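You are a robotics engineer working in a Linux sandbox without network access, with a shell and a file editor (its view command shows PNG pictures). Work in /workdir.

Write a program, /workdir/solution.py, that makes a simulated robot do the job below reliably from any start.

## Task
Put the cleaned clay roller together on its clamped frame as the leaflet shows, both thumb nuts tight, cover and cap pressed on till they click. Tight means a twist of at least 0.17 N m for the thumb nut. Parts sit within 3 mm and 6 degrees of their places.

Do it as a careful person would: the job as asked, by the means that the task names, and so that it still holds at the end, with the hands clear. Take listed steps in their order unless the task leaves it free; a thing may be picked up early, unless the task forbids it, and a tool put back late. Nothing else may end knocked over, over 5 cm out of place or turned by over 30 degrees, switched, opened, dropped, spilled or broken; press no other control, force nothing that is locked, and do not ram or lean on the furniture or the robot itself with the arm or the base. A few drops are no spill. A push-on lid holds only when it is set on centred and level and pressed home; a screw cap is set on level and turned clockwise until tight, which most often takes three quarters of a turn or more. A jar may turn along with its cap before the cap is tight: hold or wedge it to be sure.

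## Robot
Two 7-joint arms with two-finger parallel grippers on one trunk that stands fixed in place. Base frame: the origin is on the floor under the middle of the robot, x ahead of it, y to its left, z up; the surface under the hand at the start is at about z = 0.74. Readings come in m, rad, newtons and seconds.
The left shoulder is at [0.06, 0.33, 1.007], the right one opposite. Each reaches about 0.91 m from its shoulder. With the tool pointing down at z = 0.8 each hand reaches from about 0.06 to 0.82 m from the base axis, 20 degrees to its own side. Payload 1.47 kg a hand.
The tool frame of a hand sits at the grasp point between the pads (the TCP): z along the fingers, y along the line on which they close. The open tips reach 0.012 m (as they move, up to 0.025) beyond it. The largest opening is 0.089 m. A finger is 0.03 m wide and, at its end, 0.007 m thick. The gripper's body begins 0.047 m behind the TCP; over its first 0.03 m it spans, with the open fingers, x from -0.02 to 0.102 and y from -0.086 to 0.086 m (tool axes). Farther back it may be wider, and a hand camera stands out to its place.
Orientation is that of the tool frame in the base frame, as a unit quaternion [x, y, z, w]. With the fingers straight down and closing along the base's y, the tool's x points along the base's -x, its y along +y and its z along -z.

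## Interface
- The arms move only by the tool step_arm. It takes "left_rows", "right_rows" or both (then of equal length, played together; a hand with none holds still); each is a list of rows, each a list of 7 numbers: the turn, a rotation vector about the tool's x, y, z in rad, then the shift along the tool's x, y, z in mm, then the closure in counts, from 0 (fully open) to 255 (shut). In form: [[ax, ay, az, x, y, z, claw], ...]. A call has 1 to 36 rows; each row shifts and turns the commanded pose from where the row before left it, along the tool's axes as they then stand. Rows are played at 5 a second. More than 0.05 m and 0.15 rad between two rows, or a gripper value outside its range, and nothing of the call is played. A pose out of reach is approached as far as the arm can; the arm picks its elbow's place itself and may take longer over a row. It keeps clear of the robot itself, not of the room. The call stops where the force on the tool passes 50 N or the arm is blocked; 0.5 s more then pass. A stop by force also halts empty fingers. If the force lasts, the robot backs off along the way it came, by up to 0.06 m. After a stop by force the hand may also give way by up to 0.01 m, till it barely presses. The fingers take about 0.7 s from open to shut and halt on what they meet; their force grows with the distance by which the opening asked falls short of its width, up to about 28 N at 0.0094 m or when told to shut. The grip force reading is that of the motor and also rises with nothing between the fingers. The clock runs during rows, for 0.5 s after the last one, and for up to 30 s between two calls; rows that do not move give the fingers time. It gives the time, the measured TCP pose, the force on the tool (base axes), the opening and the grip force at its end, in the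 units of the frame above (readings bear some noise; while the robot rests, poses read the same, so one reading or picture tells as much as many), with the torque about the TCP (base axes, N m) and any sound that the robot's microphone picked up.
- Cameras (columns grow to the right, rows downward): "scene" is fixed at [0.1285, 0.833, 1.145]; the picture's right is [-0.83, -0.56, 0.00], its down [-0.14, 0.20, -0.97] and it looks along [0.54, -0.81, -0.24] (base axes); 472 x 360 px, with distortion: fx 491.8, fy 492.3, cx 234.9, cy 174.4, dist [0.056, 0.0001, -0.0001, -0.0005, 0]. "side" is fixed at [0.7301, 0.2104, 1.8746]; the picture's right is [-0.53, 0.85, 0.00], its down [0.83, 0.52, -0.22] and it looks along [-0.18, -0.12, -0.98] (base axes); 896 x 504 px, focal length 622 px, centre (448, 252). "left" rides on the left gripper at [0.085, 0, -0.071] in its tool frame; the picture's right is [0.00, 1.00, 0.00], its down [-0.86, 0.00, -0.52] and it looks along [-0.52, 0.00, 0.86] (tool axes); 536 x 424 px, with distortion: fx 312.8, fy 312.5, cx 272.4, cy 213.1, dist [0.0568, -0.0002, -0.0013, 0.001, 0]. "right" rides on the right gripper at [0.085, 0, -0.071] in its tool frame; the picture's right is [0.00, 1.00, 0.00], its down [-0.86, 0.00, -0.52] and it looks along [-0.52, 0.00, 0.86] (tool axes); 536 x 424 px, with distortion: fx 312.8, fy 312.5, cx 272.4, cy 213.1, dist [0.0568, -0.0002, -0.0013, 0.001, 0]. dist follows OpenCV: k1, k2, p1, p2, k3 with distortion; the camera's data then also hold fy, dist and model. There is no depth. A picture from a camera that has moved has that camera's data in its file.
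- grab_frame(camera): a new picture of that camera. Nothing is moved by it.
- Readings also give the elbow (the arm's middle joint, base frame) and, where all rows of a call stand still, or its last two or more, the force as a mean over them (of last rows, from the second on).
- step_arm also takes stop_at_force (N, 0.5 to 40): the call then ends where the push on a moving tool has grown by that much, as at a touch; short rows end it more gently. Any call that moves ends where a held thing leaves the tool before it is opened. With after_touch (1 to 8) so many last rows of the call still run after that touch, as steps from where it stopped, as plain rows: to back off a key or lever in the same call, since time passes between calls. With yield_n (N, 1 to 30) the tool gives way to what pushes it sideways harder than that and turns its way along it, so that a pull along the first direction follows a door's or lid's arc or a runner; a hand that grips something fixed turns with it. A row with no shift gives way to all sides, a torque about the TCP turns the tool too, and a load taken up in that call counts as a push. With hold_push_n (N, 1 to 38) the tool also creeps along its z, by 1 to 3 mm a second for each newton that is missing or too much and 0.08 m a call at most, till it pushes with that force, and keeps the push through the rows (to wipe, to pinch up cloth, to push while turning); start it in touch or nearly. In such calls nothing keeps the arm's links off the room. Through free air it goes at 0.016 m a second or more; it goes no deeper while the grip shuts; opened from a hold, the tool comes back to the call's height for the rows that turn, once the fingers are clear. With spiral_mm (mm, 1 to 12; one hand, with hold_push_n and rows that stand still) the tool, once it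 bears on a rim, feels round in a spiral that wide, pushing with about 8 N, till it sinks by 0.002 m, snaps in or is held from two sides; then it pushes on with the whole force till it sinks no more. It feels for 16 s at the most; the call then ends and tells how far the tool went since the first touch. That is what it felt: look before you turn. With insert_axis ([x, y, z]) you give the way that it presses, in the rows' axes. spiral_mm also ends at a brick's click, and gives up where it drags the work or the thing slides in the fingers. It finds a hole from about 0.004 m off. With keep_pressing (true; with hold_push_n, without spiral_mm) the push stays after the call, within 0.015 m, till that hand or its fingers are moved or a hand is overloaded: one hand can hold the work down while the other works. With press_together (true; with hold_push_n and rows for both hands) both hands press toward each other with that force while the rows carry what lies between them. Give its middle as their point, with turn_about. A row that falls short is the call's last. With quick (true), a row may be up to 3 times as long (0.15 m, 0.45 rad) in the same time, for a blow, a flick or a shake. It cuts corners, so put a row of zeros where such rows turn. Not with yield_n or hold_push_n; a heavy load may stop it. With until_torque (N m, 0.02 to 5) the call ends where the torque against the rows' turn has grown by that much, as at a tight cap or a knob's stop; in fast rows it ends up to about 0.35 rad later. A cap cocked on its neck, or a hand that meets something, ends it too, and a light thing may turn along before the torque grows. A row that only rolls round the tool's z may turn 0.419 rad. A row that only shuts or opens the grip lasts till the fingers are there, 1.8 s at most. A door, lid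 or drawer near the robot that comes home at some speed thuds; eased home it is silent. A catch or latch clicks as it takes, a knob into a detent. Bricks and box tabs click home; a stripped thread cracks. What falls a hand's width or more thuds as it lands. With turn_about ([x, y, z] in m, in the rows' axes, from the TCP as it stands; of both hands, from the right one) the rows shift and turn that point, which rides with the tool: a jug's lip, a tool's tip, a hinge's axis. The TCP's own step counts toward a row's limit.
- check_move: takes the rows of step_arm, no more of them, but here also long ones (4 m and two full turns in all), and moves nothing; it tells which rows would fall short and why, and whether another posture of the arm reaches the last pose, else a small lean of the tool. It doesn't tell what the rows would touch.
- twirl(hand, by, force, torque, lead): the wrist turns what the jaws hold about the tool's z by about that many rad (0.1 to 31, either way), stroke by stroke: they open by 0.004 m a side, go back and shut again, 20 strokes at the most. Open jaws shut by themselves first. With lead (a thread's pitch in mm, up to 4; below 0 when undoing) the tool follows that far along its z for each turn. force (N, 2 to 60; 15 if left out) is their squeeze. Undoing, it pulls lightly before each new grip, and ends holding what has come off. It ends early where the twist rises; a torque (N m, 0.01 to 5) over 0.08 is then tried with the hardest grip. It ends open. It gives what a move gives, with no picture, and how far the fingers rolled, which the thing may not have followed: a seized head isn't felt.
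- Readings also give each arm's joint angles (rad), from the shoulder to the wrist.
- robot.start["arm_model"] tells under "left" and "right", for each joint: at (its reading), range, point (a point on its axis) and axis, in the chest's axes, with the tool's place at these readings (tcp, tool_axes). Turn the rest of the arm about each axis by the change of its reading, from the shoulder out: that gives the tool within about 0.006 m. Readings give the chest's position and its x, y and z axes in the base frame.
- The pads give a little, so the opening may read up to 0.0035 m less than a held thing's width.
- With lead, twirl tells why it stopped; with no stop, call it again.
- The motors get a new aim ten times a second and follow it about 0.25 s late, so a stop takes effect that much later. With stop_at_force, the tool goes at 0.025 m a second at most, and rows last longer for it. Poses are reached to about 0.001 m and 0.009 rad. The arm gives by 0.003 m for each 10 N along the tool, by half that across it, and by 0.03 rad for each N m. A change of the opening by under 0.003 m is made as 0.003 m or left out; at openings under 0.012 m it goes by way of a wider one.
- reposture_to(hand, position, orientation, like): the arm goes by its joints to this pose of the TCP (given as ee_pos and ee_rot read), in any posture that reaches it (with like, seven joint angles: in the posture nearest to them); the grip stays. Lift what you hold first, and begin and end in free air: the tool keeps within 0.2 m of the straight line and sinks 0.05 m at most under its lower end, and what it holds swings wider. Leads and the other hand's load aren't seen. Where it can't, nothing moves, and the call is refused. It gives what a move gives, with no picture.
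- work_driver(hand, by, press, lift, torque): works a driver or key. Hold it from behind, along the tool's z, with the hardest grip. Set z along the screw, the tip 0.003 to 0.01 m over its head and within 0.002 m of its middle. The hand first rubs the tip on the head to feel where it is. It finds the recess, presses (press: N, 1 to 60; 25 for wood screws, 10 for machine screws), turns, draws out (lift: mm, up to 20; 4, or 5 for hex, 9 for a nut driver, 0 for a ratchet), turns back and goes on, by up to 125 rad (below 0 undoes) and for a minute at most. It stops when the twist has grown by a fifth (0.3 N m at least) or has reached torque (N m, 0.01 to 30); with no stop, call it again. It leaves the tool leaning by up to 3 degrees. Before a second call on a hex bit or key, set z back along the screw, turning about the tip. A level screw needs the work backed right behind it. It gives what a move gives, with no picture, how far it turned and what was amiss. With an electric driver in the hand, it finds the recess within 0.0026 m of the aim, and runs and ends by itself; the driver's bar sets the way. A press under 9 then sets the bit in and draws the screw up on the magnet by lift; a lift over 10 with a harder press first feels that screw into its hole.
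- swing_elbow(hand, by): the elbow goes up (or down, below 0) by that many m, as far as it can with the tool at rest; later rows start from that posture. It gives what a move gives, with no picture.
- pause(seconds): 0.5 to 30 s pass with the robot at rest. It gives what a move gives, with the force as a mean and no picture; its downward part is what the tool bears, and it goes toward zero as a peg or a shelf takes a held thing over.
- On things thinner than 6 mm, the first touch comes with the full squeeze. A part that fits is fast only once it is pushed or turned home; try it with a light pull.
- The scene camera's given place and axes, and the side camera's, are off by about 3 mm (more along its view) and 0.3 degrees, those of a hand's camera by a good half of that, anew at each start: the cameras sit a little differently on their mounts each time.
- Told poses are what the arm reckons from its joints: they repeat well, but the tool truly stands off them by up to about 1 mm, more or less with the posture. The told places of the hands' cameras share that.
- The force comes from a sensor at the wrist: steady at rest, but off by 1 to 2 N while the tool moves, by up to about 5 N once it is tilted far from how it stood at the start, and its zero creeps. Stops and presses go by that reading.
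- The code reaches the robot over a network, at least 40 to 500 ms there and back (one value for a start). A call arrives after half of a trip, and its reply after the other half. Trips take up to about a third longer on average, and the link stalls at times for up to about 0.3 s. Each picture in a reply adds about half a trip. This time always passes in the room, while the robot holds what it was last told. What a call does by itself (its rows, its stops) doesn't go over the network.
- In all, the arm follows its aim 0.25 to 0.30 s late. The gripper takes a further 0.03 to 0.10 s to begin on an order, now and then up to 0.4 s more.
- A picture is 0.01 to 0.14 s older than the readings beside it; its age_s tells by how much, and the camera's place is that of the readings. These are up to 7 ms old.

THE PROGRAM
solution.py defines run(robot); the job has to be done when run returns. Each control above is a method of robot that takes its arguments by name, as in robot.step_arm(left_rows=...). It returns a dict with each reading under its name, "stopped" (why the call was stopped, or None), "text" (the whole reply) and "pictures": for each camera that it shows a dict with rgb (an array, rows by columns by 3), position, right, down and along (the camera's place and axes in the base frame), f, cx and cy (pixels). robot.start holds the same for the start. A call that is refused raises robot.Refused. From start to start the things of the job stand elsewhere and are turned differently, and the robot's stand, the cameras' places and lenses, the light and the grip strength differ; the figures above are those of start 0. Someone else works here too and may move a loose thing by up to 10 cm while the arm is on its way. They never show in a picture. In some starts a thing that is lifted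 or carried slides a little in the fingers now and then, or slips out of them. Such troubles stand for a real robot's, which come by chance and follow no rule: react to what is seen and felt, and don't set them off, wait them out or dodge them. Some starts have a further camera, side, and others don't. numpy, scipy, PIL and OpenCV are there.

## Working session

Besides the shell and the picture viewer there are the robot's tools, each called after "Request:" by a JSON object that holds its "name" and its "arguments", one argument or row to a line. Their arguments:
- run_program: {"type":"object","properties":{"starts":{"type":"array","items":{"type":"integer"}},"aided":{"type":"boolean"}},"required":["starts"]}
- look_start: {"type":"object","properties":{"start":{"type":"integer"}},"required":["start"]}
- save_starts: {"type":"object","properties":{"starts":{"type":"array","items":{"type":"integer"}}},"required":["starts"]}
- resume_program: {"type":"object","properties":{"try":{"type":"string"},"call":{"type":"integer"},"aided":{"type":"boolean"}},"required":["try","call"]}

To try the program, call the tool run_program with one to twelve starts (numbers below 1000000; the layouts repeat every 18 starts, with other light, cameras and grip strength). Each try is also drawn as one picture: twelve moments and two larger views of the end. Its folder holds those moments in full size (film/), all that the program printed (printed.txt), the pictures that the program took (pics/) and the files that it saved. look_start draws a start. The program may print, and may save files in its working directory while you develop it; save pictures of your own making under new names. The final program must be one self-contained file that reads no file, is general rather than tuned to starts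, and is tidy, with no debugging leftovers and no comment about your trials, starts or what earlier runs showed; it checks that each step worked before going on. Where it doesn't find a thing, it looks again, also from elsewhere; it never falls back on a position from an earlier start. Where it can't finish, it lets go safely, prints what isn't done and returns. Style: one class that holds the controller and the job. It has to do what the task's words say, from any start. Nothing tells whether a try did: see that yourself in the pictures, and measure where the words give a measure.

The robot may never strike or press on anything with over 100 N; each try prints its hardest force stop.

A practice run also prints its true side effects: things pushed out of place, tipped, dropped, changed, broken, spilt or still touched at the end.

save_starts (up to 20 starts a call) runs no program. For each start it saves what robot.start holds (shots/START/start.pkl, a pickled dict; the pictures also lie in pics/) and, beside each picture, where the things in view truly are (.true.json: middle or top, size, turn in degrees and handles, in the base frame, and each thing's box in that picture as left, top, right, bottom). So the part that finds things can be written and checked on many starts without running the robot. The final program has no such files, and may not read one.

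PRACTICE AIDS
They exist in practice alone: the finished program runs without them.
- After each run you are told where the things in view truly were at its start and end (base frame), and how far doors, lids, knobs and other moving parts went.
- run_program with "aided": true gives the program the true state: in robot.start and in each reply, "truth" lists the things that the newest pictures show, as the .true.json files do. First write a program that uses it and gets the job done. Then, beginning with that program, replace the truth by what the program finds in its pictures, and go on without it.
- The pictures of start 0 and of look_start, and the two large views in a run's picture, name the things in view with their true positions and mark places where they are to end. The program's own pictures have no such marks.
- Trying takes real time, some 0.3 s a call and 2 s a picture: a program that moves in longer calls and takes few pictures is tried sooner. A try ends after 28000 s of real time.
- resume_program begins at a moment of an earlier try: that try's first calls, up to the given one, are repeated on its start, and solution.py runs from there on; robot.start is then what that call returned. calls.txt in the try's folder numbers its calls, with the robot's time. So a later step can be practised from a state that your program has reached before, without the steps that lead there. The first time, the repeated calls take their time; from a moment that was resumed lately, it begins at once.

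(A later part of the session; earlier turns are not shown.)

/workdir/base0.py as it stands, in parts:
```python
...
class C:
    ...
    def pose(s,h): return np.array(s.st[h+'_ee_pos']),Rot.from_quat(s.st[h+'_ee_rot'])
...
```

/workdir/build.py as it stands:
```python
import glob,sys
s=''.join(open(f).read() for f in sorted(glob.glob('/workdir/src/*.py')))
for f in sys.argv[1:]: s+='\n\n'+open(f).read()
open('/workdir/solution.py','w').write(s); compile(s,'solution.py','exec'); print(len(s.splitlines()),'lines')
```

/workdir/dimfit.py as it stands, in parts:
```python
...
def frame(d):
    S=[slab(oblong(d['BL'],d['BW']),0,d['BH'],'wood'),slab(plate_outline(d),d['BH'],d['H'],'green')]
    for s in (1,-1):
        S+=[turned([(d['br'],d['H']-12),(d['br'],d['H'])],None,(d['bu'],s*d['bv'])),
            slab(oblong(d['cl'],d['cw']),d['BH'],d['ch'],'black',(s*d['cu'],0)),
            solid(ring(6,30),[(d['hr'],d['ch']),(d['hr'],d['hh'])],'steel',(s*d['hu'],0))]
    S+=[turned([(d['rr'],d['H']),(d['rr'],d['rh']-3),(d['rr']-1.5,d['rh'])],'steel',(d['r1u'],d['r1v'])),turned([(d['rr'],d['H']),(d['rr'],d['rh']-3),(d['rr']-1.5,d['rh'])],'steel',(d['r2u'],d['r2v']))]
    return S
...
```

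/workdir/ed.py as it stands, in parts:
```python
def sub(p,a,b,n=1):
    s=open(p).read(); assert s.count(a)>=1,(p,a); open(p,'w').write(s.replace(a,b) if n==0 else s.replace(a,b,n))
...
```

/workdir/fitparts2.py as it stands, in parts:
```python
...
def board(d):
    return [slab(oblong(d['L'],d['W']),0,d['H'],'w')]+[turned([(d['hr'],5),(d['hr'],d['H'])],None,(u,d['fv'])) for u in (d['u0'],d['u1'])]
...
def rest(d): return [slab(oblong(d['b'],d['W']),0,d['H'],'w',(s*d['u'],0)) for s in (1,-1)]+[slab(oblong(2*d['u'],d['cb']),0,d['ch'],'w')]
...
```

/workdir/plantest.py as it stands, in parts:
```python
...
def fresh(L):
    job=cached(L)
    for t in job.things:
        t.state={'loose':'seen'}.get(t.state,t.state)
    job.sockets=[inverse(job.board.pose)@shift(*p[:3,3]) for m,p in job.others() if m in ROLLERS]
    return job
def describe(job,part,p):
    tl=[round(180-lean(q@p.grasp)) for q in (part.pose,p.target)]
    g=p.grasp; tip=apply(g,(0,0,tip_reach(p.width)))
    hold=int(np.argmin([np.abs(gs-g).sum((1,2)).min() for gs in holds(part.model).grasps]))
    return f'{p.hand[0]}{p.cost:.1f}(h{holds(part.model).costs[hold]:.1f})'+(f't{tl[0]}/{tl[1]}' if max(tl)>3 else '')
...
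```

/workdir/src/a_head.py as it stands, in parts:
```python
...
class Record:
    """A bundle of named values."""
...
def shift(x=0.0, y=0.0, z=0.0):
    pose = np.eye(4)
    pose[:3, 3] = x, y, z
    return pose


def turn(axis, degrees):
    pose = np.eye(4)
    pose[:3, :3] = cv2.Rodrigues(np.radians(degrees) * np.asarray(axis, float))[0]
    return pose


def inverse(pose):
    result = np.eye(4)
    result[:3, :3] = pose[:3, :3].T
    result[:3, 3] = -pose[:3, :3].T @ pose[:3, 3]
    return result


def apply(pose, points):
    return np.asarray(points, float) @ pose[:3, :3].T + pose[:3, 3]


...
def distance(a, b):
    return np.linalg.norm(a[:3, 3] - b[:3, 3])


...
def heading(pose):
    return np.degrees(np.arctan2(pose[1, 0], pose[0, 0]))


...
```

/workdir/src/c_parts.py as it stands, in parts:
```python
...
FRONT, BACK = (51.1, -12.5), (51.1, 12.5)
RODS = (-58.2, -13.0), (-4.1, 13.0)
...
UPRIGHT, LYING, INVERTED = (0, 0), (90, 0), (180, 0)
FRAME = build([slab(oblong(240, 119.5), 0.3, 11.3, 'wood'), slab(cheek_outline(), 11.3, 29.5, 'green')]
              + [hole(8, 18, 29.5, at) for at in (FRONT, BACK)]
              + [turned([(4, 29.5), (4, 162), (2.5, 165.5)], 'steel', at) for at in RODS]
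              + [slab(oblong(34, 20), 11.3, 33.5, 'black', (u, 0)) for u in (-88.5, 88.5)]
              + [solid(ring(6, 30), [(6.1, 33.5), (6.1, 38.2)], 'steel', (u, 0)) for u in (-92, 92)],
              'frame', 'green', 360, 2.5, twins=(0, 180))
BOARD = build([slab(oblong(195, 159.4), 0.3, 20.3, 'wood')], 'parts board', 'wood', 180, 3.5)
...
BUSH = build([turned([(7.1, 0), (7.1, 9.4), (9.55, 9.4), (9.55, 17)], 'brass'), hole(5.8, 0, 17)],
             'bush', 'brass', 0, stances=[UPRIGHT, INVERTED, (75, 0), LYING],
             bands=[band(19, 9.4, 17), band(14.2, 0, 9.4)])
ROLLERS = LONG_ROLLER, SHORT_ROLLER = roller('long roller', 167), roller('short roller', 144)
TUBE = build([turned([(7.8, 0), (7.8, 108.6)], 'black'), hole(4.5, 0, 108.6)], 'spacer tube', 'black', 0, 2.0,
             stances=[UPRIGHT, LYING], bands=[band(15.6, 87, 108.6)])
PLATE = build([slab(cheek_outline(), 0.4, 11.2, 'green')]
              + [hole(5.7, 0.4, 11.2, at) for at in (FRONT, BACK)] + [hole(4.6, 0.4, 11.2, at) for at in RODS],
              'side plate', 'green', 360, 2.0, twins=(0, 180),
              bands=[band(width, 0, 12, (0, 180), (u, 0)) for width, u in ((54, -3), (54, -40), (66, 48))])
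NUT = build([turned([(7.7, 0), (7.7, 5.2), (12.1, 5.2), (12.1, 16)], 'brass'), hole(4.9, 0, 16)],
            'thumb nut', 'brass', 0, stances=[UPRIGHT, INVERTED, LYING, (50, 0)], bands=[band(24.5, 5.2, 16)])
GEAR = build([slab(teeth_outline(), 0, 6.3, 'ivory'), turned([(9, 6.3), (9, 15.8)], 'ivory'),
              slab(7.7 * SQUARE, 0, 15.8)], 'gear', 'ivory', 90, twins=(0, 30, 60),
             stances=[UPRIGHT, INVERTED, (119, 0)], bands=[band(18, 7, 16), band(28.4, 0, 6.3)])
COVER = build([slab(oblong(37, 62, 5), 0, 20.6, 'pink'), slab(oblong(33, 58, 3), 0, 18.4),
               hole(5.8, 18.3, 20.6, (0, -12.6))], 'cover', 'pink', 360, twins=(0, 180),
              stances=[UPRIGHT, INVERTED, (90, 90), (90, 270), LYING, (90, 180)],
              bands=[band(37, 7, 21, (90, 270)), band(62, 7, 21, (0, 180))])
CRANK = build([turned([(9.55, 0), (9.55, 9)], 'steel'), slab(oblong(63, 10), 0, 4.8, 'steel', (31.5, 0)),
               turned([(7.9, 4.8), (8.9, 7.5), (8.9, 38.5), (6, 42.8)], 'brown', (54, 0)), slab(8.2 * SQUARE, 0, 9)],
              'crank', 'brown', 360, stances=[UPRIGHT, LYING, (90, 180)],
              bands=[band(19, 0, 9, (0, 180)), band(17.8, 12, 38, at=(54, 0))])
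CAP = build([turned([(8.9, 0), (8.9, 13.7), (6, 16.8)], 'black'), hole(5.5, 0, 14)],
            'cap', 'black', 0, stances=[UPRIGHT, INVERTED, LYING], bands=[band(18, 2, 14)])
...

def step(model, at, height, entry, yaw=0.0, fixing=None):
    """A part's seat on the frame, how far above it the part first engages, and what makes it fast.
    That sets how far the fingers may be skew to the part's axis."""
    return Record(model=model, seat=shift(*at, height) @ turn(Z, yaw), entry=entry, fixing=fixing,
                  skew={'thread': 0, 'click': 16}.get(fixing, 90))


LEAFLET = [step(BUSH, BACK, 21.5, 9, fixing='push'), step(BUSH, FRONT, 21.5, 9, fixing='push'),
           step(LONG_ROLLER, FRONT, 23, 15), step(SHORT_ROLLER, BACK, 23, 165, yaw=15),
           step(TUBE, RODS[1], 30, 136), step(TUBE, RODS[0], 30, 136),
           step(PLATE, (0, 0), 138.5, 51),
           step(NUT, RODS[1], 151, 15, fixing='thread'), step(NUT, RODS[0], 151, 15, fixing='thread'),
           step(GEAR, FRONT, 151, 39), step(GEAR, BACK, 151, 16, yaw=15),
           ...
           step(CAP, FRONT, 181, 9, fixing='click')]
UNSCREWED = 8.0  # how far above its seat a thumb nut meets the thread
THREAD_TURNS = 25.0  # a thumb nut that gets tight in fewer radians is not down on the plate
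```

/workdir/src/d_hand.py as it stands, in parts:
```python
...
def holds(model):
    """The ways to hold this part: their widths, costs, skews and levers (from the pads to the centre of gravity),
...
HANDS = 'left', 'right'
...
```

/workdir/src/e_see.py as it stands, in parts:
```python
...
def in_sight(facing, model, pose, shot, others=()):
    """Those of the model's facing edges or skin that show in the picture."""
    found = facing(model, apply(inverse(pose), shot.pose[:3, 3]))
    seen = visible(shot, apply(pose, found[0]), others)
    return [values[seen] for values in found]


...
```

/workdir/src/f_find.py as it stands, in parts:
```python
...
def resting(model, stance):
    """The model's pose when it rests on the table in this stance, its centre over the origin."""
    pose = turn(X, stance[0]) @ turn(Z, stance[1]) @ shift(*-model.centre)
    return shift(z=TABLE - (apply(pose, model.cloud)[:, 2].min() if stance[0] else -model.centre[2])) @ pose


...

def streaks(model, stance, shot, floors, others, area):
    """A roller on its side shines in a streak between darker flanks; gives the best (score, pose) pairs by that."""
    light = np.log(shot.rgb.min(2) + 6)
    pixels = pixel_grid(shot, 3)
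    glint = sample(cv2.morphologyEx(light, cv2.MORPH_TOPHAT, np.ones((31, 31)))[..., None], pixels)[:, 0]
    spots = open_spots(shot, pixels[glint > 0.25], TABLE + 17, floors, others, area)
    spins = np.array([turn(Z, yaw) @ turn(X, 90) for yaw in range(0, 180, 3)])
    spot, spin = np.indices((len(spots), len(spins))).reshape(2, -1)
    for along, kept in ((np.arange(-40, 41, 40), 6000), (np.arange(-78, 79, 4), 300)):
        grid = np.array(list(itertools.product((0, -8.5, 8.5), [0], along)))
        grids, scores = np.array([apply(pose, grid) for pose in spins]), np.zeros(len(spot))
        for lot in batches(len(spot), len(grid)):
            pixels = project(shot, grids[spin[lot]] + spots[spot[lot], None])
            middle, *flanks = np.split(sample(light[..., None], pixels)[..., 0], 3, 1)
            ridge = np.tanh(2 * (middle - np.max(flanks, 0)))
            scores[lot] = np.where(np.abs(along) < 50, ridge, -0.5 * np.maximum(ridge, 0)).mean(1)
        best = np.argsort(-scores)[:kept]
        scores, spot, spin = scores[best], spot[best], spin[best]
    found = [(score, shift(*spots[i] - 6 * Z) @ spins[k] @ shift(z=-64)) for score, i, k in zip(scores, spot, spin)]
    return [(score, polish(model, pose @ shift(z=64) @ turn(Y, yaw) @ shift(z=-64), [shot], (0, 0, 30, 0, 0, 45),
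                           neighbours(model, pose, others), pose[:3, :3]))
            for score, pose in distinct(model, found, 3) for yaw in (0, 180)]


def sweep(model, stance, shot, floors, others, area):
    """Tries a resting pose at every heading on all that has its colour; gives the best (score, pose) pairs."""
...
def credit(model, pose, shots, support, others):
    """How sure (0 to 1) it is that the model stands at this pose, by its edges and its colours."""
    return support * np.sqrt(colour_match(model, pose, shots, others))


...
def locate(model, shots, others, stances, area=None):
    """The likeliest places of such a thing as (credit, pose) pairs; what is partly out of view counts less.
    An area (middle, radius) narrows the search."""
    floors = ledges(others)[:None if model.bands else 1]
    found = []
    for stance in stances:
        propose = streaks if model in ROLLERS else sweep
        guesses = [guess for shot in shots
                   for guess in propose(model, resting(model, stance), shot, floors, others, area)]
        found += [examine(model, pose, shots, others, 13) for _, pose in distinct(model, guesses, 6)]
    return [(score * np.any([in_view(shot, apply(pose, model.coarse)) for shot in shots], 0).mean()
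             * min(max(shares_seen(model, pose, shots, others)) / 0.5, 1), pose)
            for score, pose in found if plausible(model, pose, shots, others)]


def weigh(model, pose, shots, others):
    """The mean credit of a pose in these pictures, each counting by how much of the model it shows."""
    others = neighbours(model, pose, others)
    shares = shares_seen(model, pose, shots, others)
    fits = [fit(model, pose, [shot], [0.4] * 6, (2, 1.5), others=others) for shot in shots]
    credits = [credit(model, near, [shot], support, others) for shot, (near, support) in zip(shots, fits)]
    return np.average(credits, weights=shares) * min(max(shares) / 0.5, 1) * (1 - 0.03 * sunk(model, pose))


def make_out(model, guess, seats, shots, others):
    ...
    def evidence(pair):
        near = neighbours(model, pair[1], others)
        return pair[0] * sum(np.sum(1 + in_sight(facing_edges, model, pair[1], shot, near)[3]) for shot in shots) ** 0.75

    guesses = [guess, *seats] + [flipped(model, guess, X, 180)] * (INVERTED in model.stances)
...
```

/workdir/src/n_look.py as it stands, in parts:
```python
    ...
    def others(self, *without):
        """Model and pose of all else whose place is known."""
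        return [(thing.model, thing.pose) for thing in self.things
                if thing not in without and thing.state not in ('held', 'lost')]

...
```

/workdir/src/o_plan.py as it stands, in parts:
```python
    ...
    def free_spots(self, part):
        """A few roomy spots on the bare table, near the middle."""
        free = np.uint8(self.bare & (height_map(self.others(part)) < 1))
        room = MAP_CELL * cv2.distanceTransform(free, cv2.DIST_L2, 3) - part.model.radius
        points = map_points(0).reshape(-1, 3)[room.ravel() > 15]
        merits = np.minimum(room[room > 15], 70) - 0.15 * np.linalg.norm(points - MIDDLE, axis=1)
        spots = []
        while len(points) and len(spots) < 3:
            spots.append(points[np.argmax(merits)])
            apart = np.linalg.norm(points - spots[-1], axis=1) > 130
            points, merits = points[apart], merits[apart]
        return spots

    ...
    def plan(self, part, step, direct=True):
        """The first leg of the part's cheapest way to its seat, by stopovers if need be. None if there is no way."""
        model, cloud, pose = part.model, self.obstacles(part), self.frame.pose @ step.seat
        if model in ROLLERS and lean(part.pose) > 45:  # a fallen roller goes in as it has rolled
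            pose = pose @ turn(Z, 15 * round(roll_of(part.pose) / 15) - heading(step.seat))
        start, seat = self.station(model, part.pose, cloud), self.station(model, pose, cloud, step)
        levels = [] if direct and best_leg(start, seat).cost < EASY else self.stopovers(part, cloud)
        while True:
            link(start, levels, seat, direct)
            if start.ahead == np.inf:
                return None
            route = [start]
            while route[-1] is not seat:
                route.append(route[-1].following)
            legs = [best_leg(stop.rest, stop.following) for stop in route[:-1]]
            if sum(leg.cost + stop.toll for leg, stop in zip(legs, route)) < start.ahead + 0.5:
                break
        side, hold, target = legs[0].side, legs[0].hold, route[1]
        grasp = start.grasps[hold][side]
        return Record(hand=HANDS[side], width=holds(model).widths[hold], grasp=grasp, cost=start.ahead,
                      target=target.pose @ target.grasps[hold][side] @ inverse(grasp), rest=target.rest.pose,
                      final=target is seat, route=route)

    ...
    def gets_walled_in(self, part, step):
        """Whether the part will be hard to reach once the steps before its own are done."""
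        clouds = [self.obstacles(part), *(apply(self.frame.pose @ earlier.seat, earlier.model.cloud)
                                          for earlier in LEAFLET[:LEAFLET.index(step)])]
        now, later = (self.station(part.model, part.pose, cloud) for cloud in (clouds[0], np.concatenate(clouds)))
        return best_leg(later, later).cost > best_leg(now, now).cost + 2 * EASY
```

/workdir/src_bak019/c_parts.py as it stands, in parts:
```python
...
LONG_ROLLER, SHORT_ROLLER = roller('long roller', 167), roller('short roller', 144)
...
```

```bash
cd /workdir && cat plantest.py; echo ------; cat t_rec.py; echo ------; cat dev.py; echo -----; cat ed.py; python3 -c "import pyflakes" ; python3 -m pylint --version; awk 'length>120{print FILENAME": "FNR": "length}' src/*.py
```

```text
from t_stock import *
def fresh(L):
    job=cached(L)
    for t in job.things:
        t.state={'loose':'seen'}.get(t.state,t.state)
    job.sockets=[inverse(job.board.pose)@shift(*p[:3,3]) for m,p in job.others() if m in ROLLERS]
    return job
def describe(job,part,p):
    tl=[round(180-lean(q@p.grasp)) for q in (part.pose,p.target)]
    g=p.grasp; tip=apply(g,(0,0,tip_reach(p.width)))
    hold=int(np.argmin([np.abs(gs-g).sum((1,2)).min() for gs in holds(part.model).grasps]))
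    return f'{p.hand[0]}{p.cost:.1f}(h{holds(part.model).costs[hold]:.1f})'+(f't{tl[0]}/{tl[1]}' if max(tl)>3 else '')
if __name__=='__main__':
  for L in map(int,sys.argv[1:]):
    job=fresh(L); out=[]; t0=time.time()
    for st in LEAFLET:
        for t in job.things:
            if t.model is st.model and t.state=='seen' and job.gets_walled_in(t,st):
                p=job.plan(t,st,False); t.pose=p.rest; out.append(f'EARLY {t.model.name} {p.cost:.1f}')
    out.append(f'[{time.time()-t0:.0f}s]')
    for st in LEAFLET:
        seat=job.frame.pose@st.seat; c=[t for t in job.things if t.model is st.model and t.state=='seen']
        if not c:
            t=[t for t in job.things if t.model is st.model and t.state=='lost'][0]; out.append('-'); t.pose=seat; t.state='fixed'; continue
        part=min(c,key=lambda t:distance(t.pose,seat)); txt=st.model.name.split()[-1][:4]+':'
        if L==7 and st is LEAFLET[1]: part.pose=shift(*part.pose[:2,3],0)@resting(BUSH,INVERTED)
        for k in range(4):
            t1=time.time(); p=job.plan(part,st)
            if not p: txt+='NONE'; break
            txt+=describe(job,part,p)+(f'[{time.time()-t1:.0f}s]' if time.time()-t1>4 else '')
            part.pose=p.target if p.final else p.rest
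            if p.final: break
            txt+=f'>({p.target[0,3]:.0f},{p.target[1,3]:.0f},l{lean(p.target):.0f})'
        out.append(txt); part.pose=seat; part.state='fixed'
    print(L,*out,round(time.time()-t0),flush=True)
------
from plantest import *
L=int(sys.argv[1]); job=fresh(L); rng=np.random.default_rng(L); only=list(map(int,sys.argv[2:]))
for k,st in enumerate(LEAFLET):
    seat=job.frame.pose@st.seat; part=[t for t in job.things if t.model is st.model and t.state!='fixed'][0]; m=st.model
    for stance in (m.stances if not only or k in only else ()):
        if stance==UPRIGHT: continue
        out=[]
        for rep in range(3):
            while True:
                xy=rng.uniform((300,-450),(720,450)); part.pose=shift(*xy)@turn(Z,rng.uniform(0,360))@resting(m,stance)@turn(Z,0 if m.symmetry in(0,360) else rng.uniform(0,90))
                ob=job.obstacles(part,detail='coarse'); pts=apply(part.pose,m.coarse)
                if np.linalg.norm(pts[:,None,:2]-ob[None,::3,:2],axis=2).min()>12: break
            part.state='certain'; t1=time.time(); p=job.plan(part,st)
            out.append((f'{describe(job,part,p)}'+''.join(f'>{lean(s.pose):.0f}' for s in p.route[1:-1]) if p else f'NONE{xy.round()}')+f'[{time.time()-t1:.0f}s]')
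        print(k,m.name,stance,*out,flush=True)
    part.pose=seat; part.state='fixed'
------
import glob,pickle,os
_here=os.path.dirname(os.path.abspath(__file__))
exec(''.join(open(f).read() for f in sorted(glob.glob(_here+'/src/*.py'))))
from PIL import Image, ImageDraw
from geo import tile
def told_cam(p):
    T=shift(*np.array(p['position'])*1000); T[:3,:3]=Rotation.from_matrix(np.array([p['right'],p['down'],p['along']]).T).as_matrix(); return T
def told_tool(st,h):
    T=shift(*np.array(st[h+'_ee_pos'])*1000); T[:3,:3]=Rotation.from_quat(st[h+'_ee_rot']).as_matrix(); return T
def loadshots(run,mounts=None):
    out=[]; P=pickle.load(open(f'{_here}/runs/{run}/shots.pkl','rb')); bias={}
    if mounts is None and os.path.exists(f'{_here}/runs/{run}/mounts.pkl'): mounts=pickle.load(open(f'{_here}/runs/{run}/mounts.pkl','rb'))
    for h in ('left','right'):
        d=[told_cam(p)[:3,3]-(told_tool(p['st'],h)@CAMERA_MOUNT)[:3,3] for p in P if p['hand']==h]
        if d: bias[h]=np.median(d,0)
    for p in P:
        h=p['hand']; tool=shift(*-bias[h])@told_cam(p)@inverse(CAMERA_MOUNT)
        s=make_shot(p,tool,p['st'][h+'_opening']*1000); s.pose=tool@(mounts[h] if mounts else CAMERA_MOUNT); s.hand=h; s.tag=p['tag']; s.raw=p['rgb']; s.st=p['st']; s.truth=p.get('truth'); out.append(s)
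    return out
def overlay(shot,items,size=440,pad=1.15,gamma=0.75,label='',full=False,dots=True):
    pts=[]
    for model,pose in items:
        p,d,_,o=in_sight(facing_edges,model,pose,shot,[(m,q) for m,q in items if q is not pose]); pts.append((project(shot,apply(pose,p)),o))
    allp=np.concatenate([p for p,_ in pts]) if pts else np.zeros((0,2))
    if full or len(allp)==0: c=np.array([268,212]); half=268
    else: c=(allp.min(0)+allp.max(0))/2; half=max((allp.max(0)-allp.min(0)).max()/2*pad+4,20)
    k=size/(2*half); A=np.array([[k,0,size/2-k*c[0]],[0,k,size/2-k*c[1]]])
    raw=shot.raw if hasattr(shot,'raw') else shot.rgb
    im=cv2.warpAffine((255*(raw/255.)**gamma).astype(np.uint8),A,(size,size),flags=cv2.INTER_CUBIC)
    if dots:
      for p,o in pts:
        for q,oo in zip(p@A[:,:2].T+A[:,2],o): cv2.circle(im,(int(q[0]*16),int(q[1]*16)),12,(0,255,0) if oo else (0,160,255),-1,cv2.LINE_AA,4)
    cv2.putText(im,label,(3,12),0,0.42,(255,255,0),1,cv2.LINE_AA)
    return im
NAMES={'roller bush':BUSH,'long roller':LONG_ROLLER,'short roller':SHORT_ROLLER,'spacer tube':TUBE,'roller side plate':PLATE,'thumb nut':NUT,'roller gear':GEAR,'gear cover':COVER,'roller hand crank':CRANK,'shaft cap':CAP,'roller parts board':BOARD}
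def load(run):
    f=f'{_here}/runs/{run}/mounts.pkl'; S=loadshots(run)
    if not os.path.exists(f):
        pickle.dump({h:calibrate([s for s in S[:10] if s.hand==h]) for h in HANDS},open(f,'wb')); S=loadshots(run)
    for h in HANDS:
        mid=map_points(TABLE)[57:200:2,200:400:2].reshape(-1,3)
        sh=np.concatenate([shades_of(sample(s.rgb,project(s,mid[in_view(s,mid)]))) for s in S[:10] if s.hand==h]); g=commonest_shade(sh,np.median(sh,0))
        for s in S:
            if s.hand==h: s.grey=commonest_shade(shades_of(sample(s.rgb,pixel_grid(s,6))),g)
    return S
def tpose(t):
    m=NAMES[t['name']]
    return shift(*np.array(t['centre'])*1000)@turn(Z,t['yaw'])@turn(X,180 if t['tilt']>170 else 0)@shift(*-m.centre)
def truths(s,m): return [t for t in s.truth or [] if NAMES.get(t['name']) is m]
-----
def sub(p,a,b,n=1):
    s=open(p).read(); assert s.count(a)>=1,(p,a); open(p,'w').write(s.replace(a,b) if n==0 else s.replace(a,b,n))
def between(p,a,b,new):
    s=open(p).read(); i=s.index(a); j=s.index(b,i+1) if b else len(s); open(p,'w').write(s[:i]+new+s[j:])
c='src/c_parts.py'; d='src/d_hand.py'; e='src/e_see.py'; f='src/f_find.py'; m='src/m_move.py'; h='src/p_handle.py'; n='src/n_look.py'; o='src/o_plan.py'; q='src/q_job.py'
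src/f_find.py: 348: 121Traceback (most recent call last):
  File "<string>", line 1, in <module>
    import pyflakes
ModuleNotFoundError: No module named 'pyflakes'
python3.13: No module named pylint
```

```bash
cd /workdir && cat t_stock.py | head -50; cat > t_dist.py <<'E'
from plantest import *
for L in range(18):
    job=fresh(L); F=job.frame.pose
    def gap(t):
        pts=apply(t.pose,t.model.coarse); 
        return min((np.linalg.norm(pts[:,None,:2]-apply(p,m.coarse)[None,::2,:2],axis=2).min(),m.name[:5]) for m,p in job.others(t))
    loose=[t for t in job.things if t.model.bands and t.pose is not None and t.model not in ROLLERS and t.model is not TUBE]
    P=np.array([t.pose[:3,3] for t in loose]); g=sorted((round(gap(t)[0]),t.model.name[:5],gap(t)[1]) for t in loose)[:3]
    print(L,'F',F[:2,3].round(),round(heading(F)),'B',(job.board.pose[:2,3]-F[:2,3]).round(),round(heading(job.board.pose)),'rel x',(P[:,0].min()-F[0,3]).round(),(P[:,0].max()-F[0,3]).round(),'y',(P[:,1].min()-F[1,3]).round(),(P[:,1].max()-F[1,3]).round(),g)
E
OMP_NUM_THREADS=1 PYTHONPATH=.:$PYTHONPATH python3 t_dist.py
```

```text
from surveys import *
import sys,time
def stock(L,cache=True):
    S,T=survey(L)
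    job=RollerAssembly(Record(start=pickle.load(open(f'/workdir/shots/{L}/start.pkl','rb'))))
    for h in HANDS: job.tune_camera(h,[s for s in S if s.hand==h])
    job.take_stock(S)
    pickle.dump(dict(things=[(t.model.name,t.pose,t.state) for t in job.things],clutter=job.clutter,bare=job.bare,greys=job.greys,mounts=job.mounts),open(f'/workdir/runs/{SURV[L]}/stock.pkl','wb'))
    return job,S,T
def cached(L,shots=False):
    job=RollerAssembly(Record(start=pickle.load(open(f'/workdir/shots/{L}/start.pkl','rb'))))
    d=pickle.load(open(f'/workdir/runs/{SURV[L]}/stock.pkl','rb')); job.things.append(Record(model=SHEET))
    for t,(n,p,st) in zip(job.things,d.pop('things')): t.pose,t.state=p,st
    vars(job).update(d); job.frames=dict.fromkeys(HANDS,job.frame.pose)
    if not shots: return job
    S,T=survey(L); return job,[job.develop(s.hand,s) for s in S],T
if __name__=='__main__':
  for L in map(int,sys.argv[1:]):
    t0=time.time(); job,S,T=stock(L); dt=time.time()-t0
    items=[(NAMES[t['name']],true_pose(t)) for t in T if t['name'] in NAMES]; out=[]
    for t in job.things:
        m=t.model
        if t.state=='lost': out.append(m.name+':LOST'); continue
        if m is SHEET: out.append(f'leaf {(t.pose[:2,3]-job.frame.pose[:2,3]).round()} {heading(t.pose):.0f}')
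        if m in (SHEET,FRAME): continue
        d,P=min([(np.linalg.norm(apply(t.pose,m.centre)-apply(P,m.centre)),P) for mm,P in items if mm is m],key=lambda x:x[0])
        a=abs(wrapped(heading(P)-heading(t.pose),m.symmetry)) if m.symmetry else 0
        sc=examine(m,t.pose,S,job.others(t),0)[0]
        out.append(f'{m.name.split()[0 if "roller" in m.name else -1][:5]}{sc*100:.0f}'+(f'(d{d:.0f})' if d>3 else '')+(f'(a{a:.0f})' if a>4 else '')+(f'(t{lean(t.pose):.0f})' if lean(t.pose)>3 else ''))
    print(L,*out,len(job.clutter)//3,round(dt),flush=True)
0 F [596.  44.] -90 B [ 33. 321.] 93 rel x -218.0 210.0 y -402.0 132.0 [(1, 'bush', 'frame'), (3, 'bush', 'frame'), (15, 'crank', 'frame')]
1 F [595.  94.] -90 B [-126.  292.] 82 rel x -200.0 116.0 y -389.0 158.0 [(0, 'bush', 'frame'), (9, 'cover', 'frame'), (47, 'crank', 'frame')]
2 F [645.  95.] -90 B [ 63. 320.] 98 rel x -184.0 106.0 y -426.0 338.0 [(28, 'bush', 'leafl'), (41, 'cap', 'gear'), (41, 'gear', 'cap')]
3 F [645.  -5.] -90 B [-88. 270.] 120 rel x -161.0 119.0 y -358.0 52.0 [(28, 'cover', 'side '), (28, 'side ', 'cover'), (31, 'gear', 'frame')]
4 F [595.  44.] -90 B [  1. 328.] 108 rel x -173.0 100.0 y -277.0 143.0 [(13, 'bush', 'frame'), (24, 'thumb', 'frame'), (30, 'bush', 'frame')]
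5 F [544.  -5.] -90 B [-90. 276.] 84 rel x -195.0 120.0 y -311.0 126.0 [(11, 'cover', 'frame'), (32, 'cap', 'cover'), (43, 'bush', 'thumb')]
6 F [495. -56.] -90 B [  1. 305.] 99 rel x -198.0 182.0 y -339.0 288.0 [(15, 'bush', 'frame'), (28, 'cap', 'frame'), (33, 'cover', 'frame')]
7 F [495. -56.] -90 B [-60. 262.] 115 rel x -215.0 124.0 y -414.0 186.0 [(21, 'side ', 'frame'), (28, 'bush', 'frame'), (35, 'crank', 'leafl')]
8 F [595.  94.] -90 B [-114.  276.] 96 rel x -184.0 175.0 y -328.0 173.0 [(13, 'thumb', 'frame'), (19, 'bush', 'frame'), (44, 'thumb', 'leafl')]
9 F [496.  44.] -90 B [-107.  286.] 114 rel x -162.0 191.0 y -328.0 191.0 [(4, 'bush', 'frame'), (22, 'thumb', 'frame'), (24, 'cover', 'frame')]
10 F [644.  45.] -90 B [  6. 242.] 86 rel x -213.0 129.0 y -314.0 401.0 [(19, 'cap', 'frame'), (34, 'cover', 'gear'), (34, 'gear', 'cover')]
11 F [646. 144.] -90 B [-30. 278.] 90 rel x -205.0 143.0 y -300.0 220.0 [(12, 'bush', 'parts'), (22, 'gear', 'frame'), (30, 'cap', 'frame')]
12 F [495. -56.] -90 B [-62. 271.] 97 rel x -205.0 131.0 y -201.0 334.0 [(9, 'thumb', 'frame'), (10, 'thumb', 'frame'), (13, 'gear', 'frame')]
13 F [597. 143.] -90 B [-18. 279.] 116 rel x -210.0 128.0 y -450.0 235.0 [(19, 'thumb', 'frame'), (27, 'cover', 'leafl'), (31, 'bush', 'bush')]
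14 F [645.  94.] -90 B [ 49. 253.] 98 rel x -221.0 86.0 y -385.0 249.0 [(0, 'bush', 'frame'), (26, 'thumb', 'frame'), (36, 'crank', 'thumb')]
15 F [595. -56.] -90 B [-16. 292.] 92 rel x -136.0 171.0 y -429.0 209.0 [(1, 'bush', 'frame'), (5, 'cover', 'frame'), (27, 'bush', 'parts')]
16 F [ 596. -156.] -90 B [-15. 268.] 86 rel x -210.0 145.0 y -432.0 189.0 [(1, 'bush', 'frame'), (40, 'gear', 'thumb'), (40, 'thumb', 'gear')]
17 F [645.  94.] -90 B [ -8. 315.] 86 rel x -203.0 160.0 y -436.0 243.0 [(16, 'thumb', 'frame'), (31, 'cover', 'leafl'), (35, 'gear', 'cover')]
```

```bash
cd /workdir && cat > t_syn.py <<'E'
from plantest import *
def synth(L,seed):
    job=fresh(L); rng=np.random.default_rng(seed); F=job.frame.pose[:2,3]
    loose=[t for t in job.things if t.model.bands and t.model not in ROLLERS and t.model is not TUBE]
    for t in loose: t.state='lost'
    sheet=job.things[-1].pose
    for t in loose:
        while True:
            xy=F+rng.uniform((-220,-450),(210,400))
            if not 290<xy[0]<810 or min(np.hypot(*(xy-job.shoulders[h][:2])) for h in HANDS)>790: continue
            t.pose=shift(*xy)@turn(Z,rng.uniform(0,360))@resting(t.model,UPRIGHT); pts=apply(t.pose,t.model.coarse)
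            if all(np.linalg.norm(pts[:,None,:2]-apply(p,m.coarse)[None,:,:2],axis=2).min()>(9 if m in(FRAME,BOARD) else 27) for m,p in job.others(t)) and (not len(job.clutter) or np.linalg.norm(pts[:,None,:2]-job.clutter[None,::3,:2],axis=2).min()>12): break
        t.state='seen'
    return job
for seed in range(int(sys.argv[1]),int(sys.argv[2])):
    L=seed%18; job=synth(L,seed); out=[]; t0=time.time()
    for st in LEAFLET:
        for t in job.things:
            if t.model is st.model and t.state=='seen' and job.gets_walled_in(t,st):
                p=job.plan(t,st,False)
                if p: t.pose=p.rest
                out.append(f'EARLY {t.model.name} {p.cost if p else np.inf:.1f}')
    for st in LEAFLET:
        seat=job.frame.pose@st.seat; c=[t for t in job.things if t.model is st.model and t.state=='seen']
        part=min(c,key=lambda t:distance(t.pose,seat)); txt=st.model.name.split()[-1][:4]+f':{(part.pose[:2,3]-job.frame.pose[:2,3]).round()}'; worst=0
        for k in range(4):
            p=job.plan(part,st)
            if not p: txt+='NONE'; worst=99; break
            worst=max(worst,p.cost); txt+=describe(job,part,p)
            part.pose=p.target if p.final else p.rest
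            if p.final: break
            txt+='>'
        if worst>12: out.append(txt)
        part.pose=seat; part.state='fixed'
    print(seed,L,job.frame.pose[:2,3].round(),*out,round(time.time()-t0),flush=True)
E
export OMP_NUM_THREADS=1 PYTHONPATH=.:$PYTHONPATH; (timeout 560 python3 t_syn.py 0 25 > /tmp/s0.txt 2>&1 &) ; timeout 560 python3 t_syn.py 25 50 > /tmp/s1.txt 2>&1; sleep 5; cat /tmp/s0.txt /tmp/s1.txt
```

```text
0 0 [596.  44.] 29
1 1 [595.  94.] 6
2 2 [645.  95.] 7
3 3 [645.  -5.] 6
4 4 [595.  44.] 6
5 5 [544.  -5.] 7
6 6 [495. -56.] 6
7 7 [495. -56.] 5
8 8 [595.  94.] 6
9 9 [496.  44.] 5
10 10 [644.  45.] cran:[123.  34.]l13.3(h3.1)t15/15>r3.4(h1.0) 48
11 11 [646. 144.] 6
12 12 [495. -56.] 6
13 13 [597. 143.] 5
14 14 [645.  94.] 8
15 15 [595. -56.] 6
16 16 [ 596. -156.] 6
17 17 [645.  94.] 8
18 0 [596.  44.] 10
25 7 [495. -56.] 25
26 8 [595.  94.] 6
27 9 [496.  44.] 5
28 10 [644.  45.] 9
29 11 [646. 144.] 6
30 12 [495. -56.] 4
31 13 [597. 143.] 5
32 14 [645.  94.] 6
33 15 [595. -56.] 9
34 16 [ 596. -156.] 7
35 17 [645.  94.] 8
36 0 [596.  44.] 6
37 1 [595.  94.] plat:[ 202. -395.]r13.0(h2.6)t15/15>r3.0(h1.6)t15/15 6
38 2 [645.  95.] 7
39 3 [645.  -5.] 9
40 4 [595.  44.] 6
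41 5 [544.  -5.] 6
42 6 [495. -56.] 6
43 7 [495. -56.] 4
44 8 [595.  94.] 5
45 9 [496.  44.] 7
46 10 [644.  45.] 8
47 11 [646. 144.] 7
48 12 [495. -56.] 4
49 13 [597. 143.] 6
```

```bash
cd /workdir && export OMP_NUM_THREADS=1 PYTHONPATH=.:$PYTHONPATH; cat /tmp/s0.txt | tail -3; timeout 100 python3 -c "
import faulthandler,sys; faulthandler.dump_traceback_later(60,exit=True); sys.argv=['x','19','20']; exec(open('t_syn.py').read())" 2>&1 | tail -12
```

```text
17 17 [645.  94.] 8
18 0 [596.  44.] 10
19 1 [595.  94.] 9
19 1 [595.  94.] 30
```

```bash
cd /workdir && grep -h " twirl " runs/0[12]*/log.txt | sed -E 's/.*\| //; s/[0-9.]+/N/g' | sort | uniq -c | sort -rn | head; grep -h "REFUSED" runs/0[12]*/log.txt | sed -E 's/[0-9.]+/N/g' | sort | uniq -c | sort -rn | head -5; grep -h -o -E "(sound|heard|microphone)[^|]*" runs/0[12]*/log.txt | sed -E 's/[0-9.]+/N/g' | sort | uniq -c | sort -rn | head
cat > t_lint.py <<'E'
import ast,re,collections,builtins
s=open('solution.py').read(); T=ast.parse(s)
top=set()
for n in T.body:
    if isinstance(n,(ast.FunctionDef,ast.ClassDef)): top.add(n.name)
    elif isinstance(n,ast.Assign): top|={x.id for t in n.targets for x in ast.walk(t) if isinstance(x,ast.Name)}
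uses=collections.Counter(x.id for x in ast.walk(T) if isinstance(x,ast.Name) and isinstance(x.ctx,ast.Load))
print('unused top',[n for n in top if not uses[n]])
attr=collections.Counter(x.attr for x in ast.walk(T) if isinstance(x,ast.Attribute) and isinstance(x.ctx,ast.Load))
for c in T.body:
    if isinstance(c,ast.ClassDef): print('unused methods',[f.name for f in c.body if isinstance(f,ast.FunctionDef) and not attr[f.name]])
print('unused fields',{k.arg for x in ast.walk(T) if isinstance(x,ast.Call) and getattr(x.func,'id','')=='Record' for k in x.keywords if k.arg and not attr[k.arg]})
print('unread attrs',{x.attr for x in ast.walk(T) if isinstance(x,ast.Attribute) and isinstance(x.ctx,ast.Store) and not attr[x.attr]})
for f in ast.walk(T):
    if isinstance(f,ast.FunctionDef):
        st={x.id for x in ast.walk(f) if isinstance(x,ast.Name) and isinstance(x.ctx,ast.Store)}|{a.arg for a in f.args.args}
        ld={x.id for x in ast.walk(f) if isinstance(x,ast.Name) and isinstance(x.ctx,ast.Load)}
        if st-ld-{'_','self'}: print(f.name,'unused',st-ld-{'_','self'})
        if st&(top|set(dir(builtins)))-{'_'}: print(f.name,'shadows',st&(top|set(dir(builtins)))-{'_'})
print('long',[i+1 for i,l in enumerate(s.split('\n')) if len(l)>120])
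E
python3 build.py; python3 t_lint.py
```

```text
    116 fingers rolled: N strokes: N
     60 fingers rolled: N strokes: N stopped: the twist at the wrist rose to the torque asked for
      2 stops so far: N, the hardest at N N fingers rolled: N strokes: N
      1 stops so far: N, the hardest at N N fingers rolled: N strokes: N stopped: the twist at the wrist rose to the torque asked for
     12 #N reposture_to REFUSED it found no way there; nothing moved
     38 heard: snap
     26 heard: thud
      6 heard: thud stopped in row N (left hand): the held thing left the tool; the commanded pose is now the measured one
      6 heard: snap stopped in row N (right hand): the force on the tool changed by as much as was asked; the commanded pose now lies on the row's line, as far along as the tool got
      5 heard: snap stopped in row N (left hand): the force on the tool changed by as much as was asked; the commanded pose now lies on the row's line, as far along as the tool got
      4 heard: thud, thud
      1 heard: thud, thud, thud
      1 heard: thud, thud stopped in row N (left hand): the held thing left the tool; the commanded pose is now the measured one
      1 heard: thud stopped in row N (right hand): the held thing left the tool; the commanded pose is now the measured one
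1991 lines
unused top ['run']
unused methods ['__init__']
unused methods []
unused methods ['__init__']
unused fields {'route'}
unread attrs set()
fit shadows {'step'}
streaks unused {'stance'}
weigh shadows {'credits'}
__init__ shadows {'step'}
station shadows {'step'}
free_spots shadows {'apart'}
plan shadows {'step'}
gets_walled_in shadows {'step'}
slide_in shadows {'step'}
is_seated shadows {'step'}
install shadows {'step'}
spare shadows {'step'}
take_on shadows {'step'}
advance shadows {'step'}
fetch_early shadows {'step'}
accomplish shadows {'step'}
work shadows {'step'}
long [1085]
```

```bash
cd /workdir && cat > /tmp/e1.py <<'E'
from ed import *
import re
s=open(c).read()
s=s.replace('def step(model, at','def fitting(model, at')
i=s.index('LEAFLET = ['); j=s.index('UNSCREWED =')
s=s[:i]+'''LEAFLET = [fitting(BUSH, BACK, 21.5, 9, fixing='push'), fitting(BUSH, FRONT, 21.5, 9, fixing='push'),
           fitting(LONG_ROLLER, FRONT, 23, 15), fitting(SHORT_ROLLER, BACK, 23, 165, yaw=15),
           fitting(TUBE, RODS[1], 30, 136), fitting(TUBE, RODS[0], 30, 136),
           fitting(PLATE, (0, 0), 138.5, 51),
           fitting(NUT, RODS[1], 151, 15, fixing='thread'), fitting(NUT, RODS[0], 151, 15, fixing='thread'),
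           fitting(GEAR, FRONT, 151, 39), fitting(GEAR, BACK, 151, 16, yaw=15),
           fitting(COVER, (FRONT[0], 0), 151, 39, fixing='click'),
           fitting(CRANK, FRONT, 172, 18),
           fitting(CAP, FRONT, 181, 9, fixing='click')]
'''+s[j:]
s=s.replace('''    """A part's seat on the frame, how far above it the part first engages, and what makes it fast.
    That sets how far the fingers may be skew to the part's axis."""''','''    """A step of the leaflet: a part's seat on the frame, how far above it the part first engages, and what
    makes it fast. That sets how far the fingers may be skew to the part's axis."""''')
open(c,'w').write(s)
sub(f,'''        return pair[0] * sum(np.sum(1 + in_sight(facing_edges, model, pair[1], shot, near)[3]) for shot in shots) ** 0.75
''','''        outlines = [in_sight(facing_edges, model, pair[1], shot, near)[3] for shot in shots]
        return pair[0] * np.sum(1 + np.concatenate(outlines)) ** 0.75
''')
sub(f,'''    credits = [credit(model, near, [shot], support, others) for shot, (near, support) in zip(shots, fits)]
    return np.average(credits,''','''    scores = [credit(model, near, [shot], support, others) for shot, (near, support) in zip(shots, fits)]
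    return np.average(scores,''')
sub(f,'def streaks(model, stance, shot,','def streaks(model, shot,')
sub(f,'''        propose = streaks if model in ROLLERS else sweep
        guesses = [guess for shot in shots
                   for guess in propose(model, resting(model, stance), shot, floors, others, area)]
''','''        guesses = []
        for shot in shots:
            guesses += (streaks(model, shot, floors, others, area) if model in ROLLERS
                        else sweep(model, resting(model, stance), shot, floors, others, area))
''')
sub(o,'''            apart = np.linalg.norm(points - spots[-1], axis=1) > 130
            points, merits = points[apart], merits[apart]''','''            far = np.linalg.norm(points - spots[-1], axis=1) > 130
            points, merits = points[far], merits[far]''')
sub(o,'''        return Record(hand=HANDS[side], width=holds(model).widths[hold], grasp=grasp, cost=start.ahead,
                      target=target.pose @ target.grasps[hold][side] @ inverse(grasp), rest=target.rest.pose,
                      final=target is seat, route=route)''','''        return Record(hand=HANDS[side], width=holds(model).widths[hold], grasp=grasp, final=target is seat,
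                      target=target.pose @ target.grasps[hold][side] @ inverse(grasp), rest=target.rest.pose)''')
sub('build.py',"for f in sys.argv[1:]:","if sys.argv[1:]: s=s.replace('final=target is seat,','final=target is seat, cost=start.ahead, route=route,')\nfor f in sys.argv[1:]:")
sub('dev.py',"'/src/*.py'))))","'/src/*.py'))).replace('final=target is seat,','final=target is seat, cost=start.ahead, route=route,'))")
E
export OMP_NUM_THREADS=1 PYTHONPATH=.:$PYTHONPATH; python3 /tmp/e1.py && python3 build.py && python3 t_lint.py && python3 plantest.py 0 7 && python3 t_stock.py 3 | cut -c1-300; grep -n "streaks" *.py | grep -v solution | head
```

```text
1992 lines
unused top ['run']
unused methods ['__init__']
unused methods []
unused methods ['__init__']
unused fields set()
unread attrs set()
long []
0 [28s] bush:r6.4(h1.7)t30/30 bush:l4.1(h1.1) roll:l0.3(h0.3) roll:l5.3(h2.6)t15/15 tube:l0.7(h0.1) tube:l0.6(h0.1) plat:r11.0(h4.2)t15/15>(456,226,l0)l1.1(h0.7) nut:l0.5(h0.1) nut:l0.4(h0.1) gear:l0.3(h0.3) gear:r0.9(h0.5) cove:r0.4(h0.2) cran:r4.0(h2.0) cap:r1.4(h0.7) 34
7 [2s] bush:l2.4(h0.8) bush:l23.7(h3.3)t15/57>(344,-116,l108)l12.3(h0.1)t0/15>(344,-116,l75)l7.6(h1.4)t15/60 roll:l0.3(h0.3) roll:r1.5(h0.5)t15/15 tube:l0.6(h0.1) tube:l0.6(h0.1) plat:r1.1(h0.7) nut:r0.4(h0.1) nut:r0.4(h0.1) gear:r0.3(h0.3) gear:r0.9(h0.5) cove:r0.4(h0.2) cran:l2.9(h1.0) cap:l1.4(h0.7) 11
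3 board54 bush56 bush55 long52 short52 tube72 tube65 plate59 nut58 nut57 gear53 gear52 cover51 crank52 cap72 leaf [197. -54.] -82 280 35
t_mem.py:15:for n in 'sweep streaks examine material_maps leaflet_pose calibrate polish plausible make_out'.split(): wrap(n)
```

```bash
cd /workdir && python3 build.py && rm -rf src_bak023 && cp -r src src_bak023 && cp solution.py /workdir/final_023.txt
```

```text
1992 lines
```

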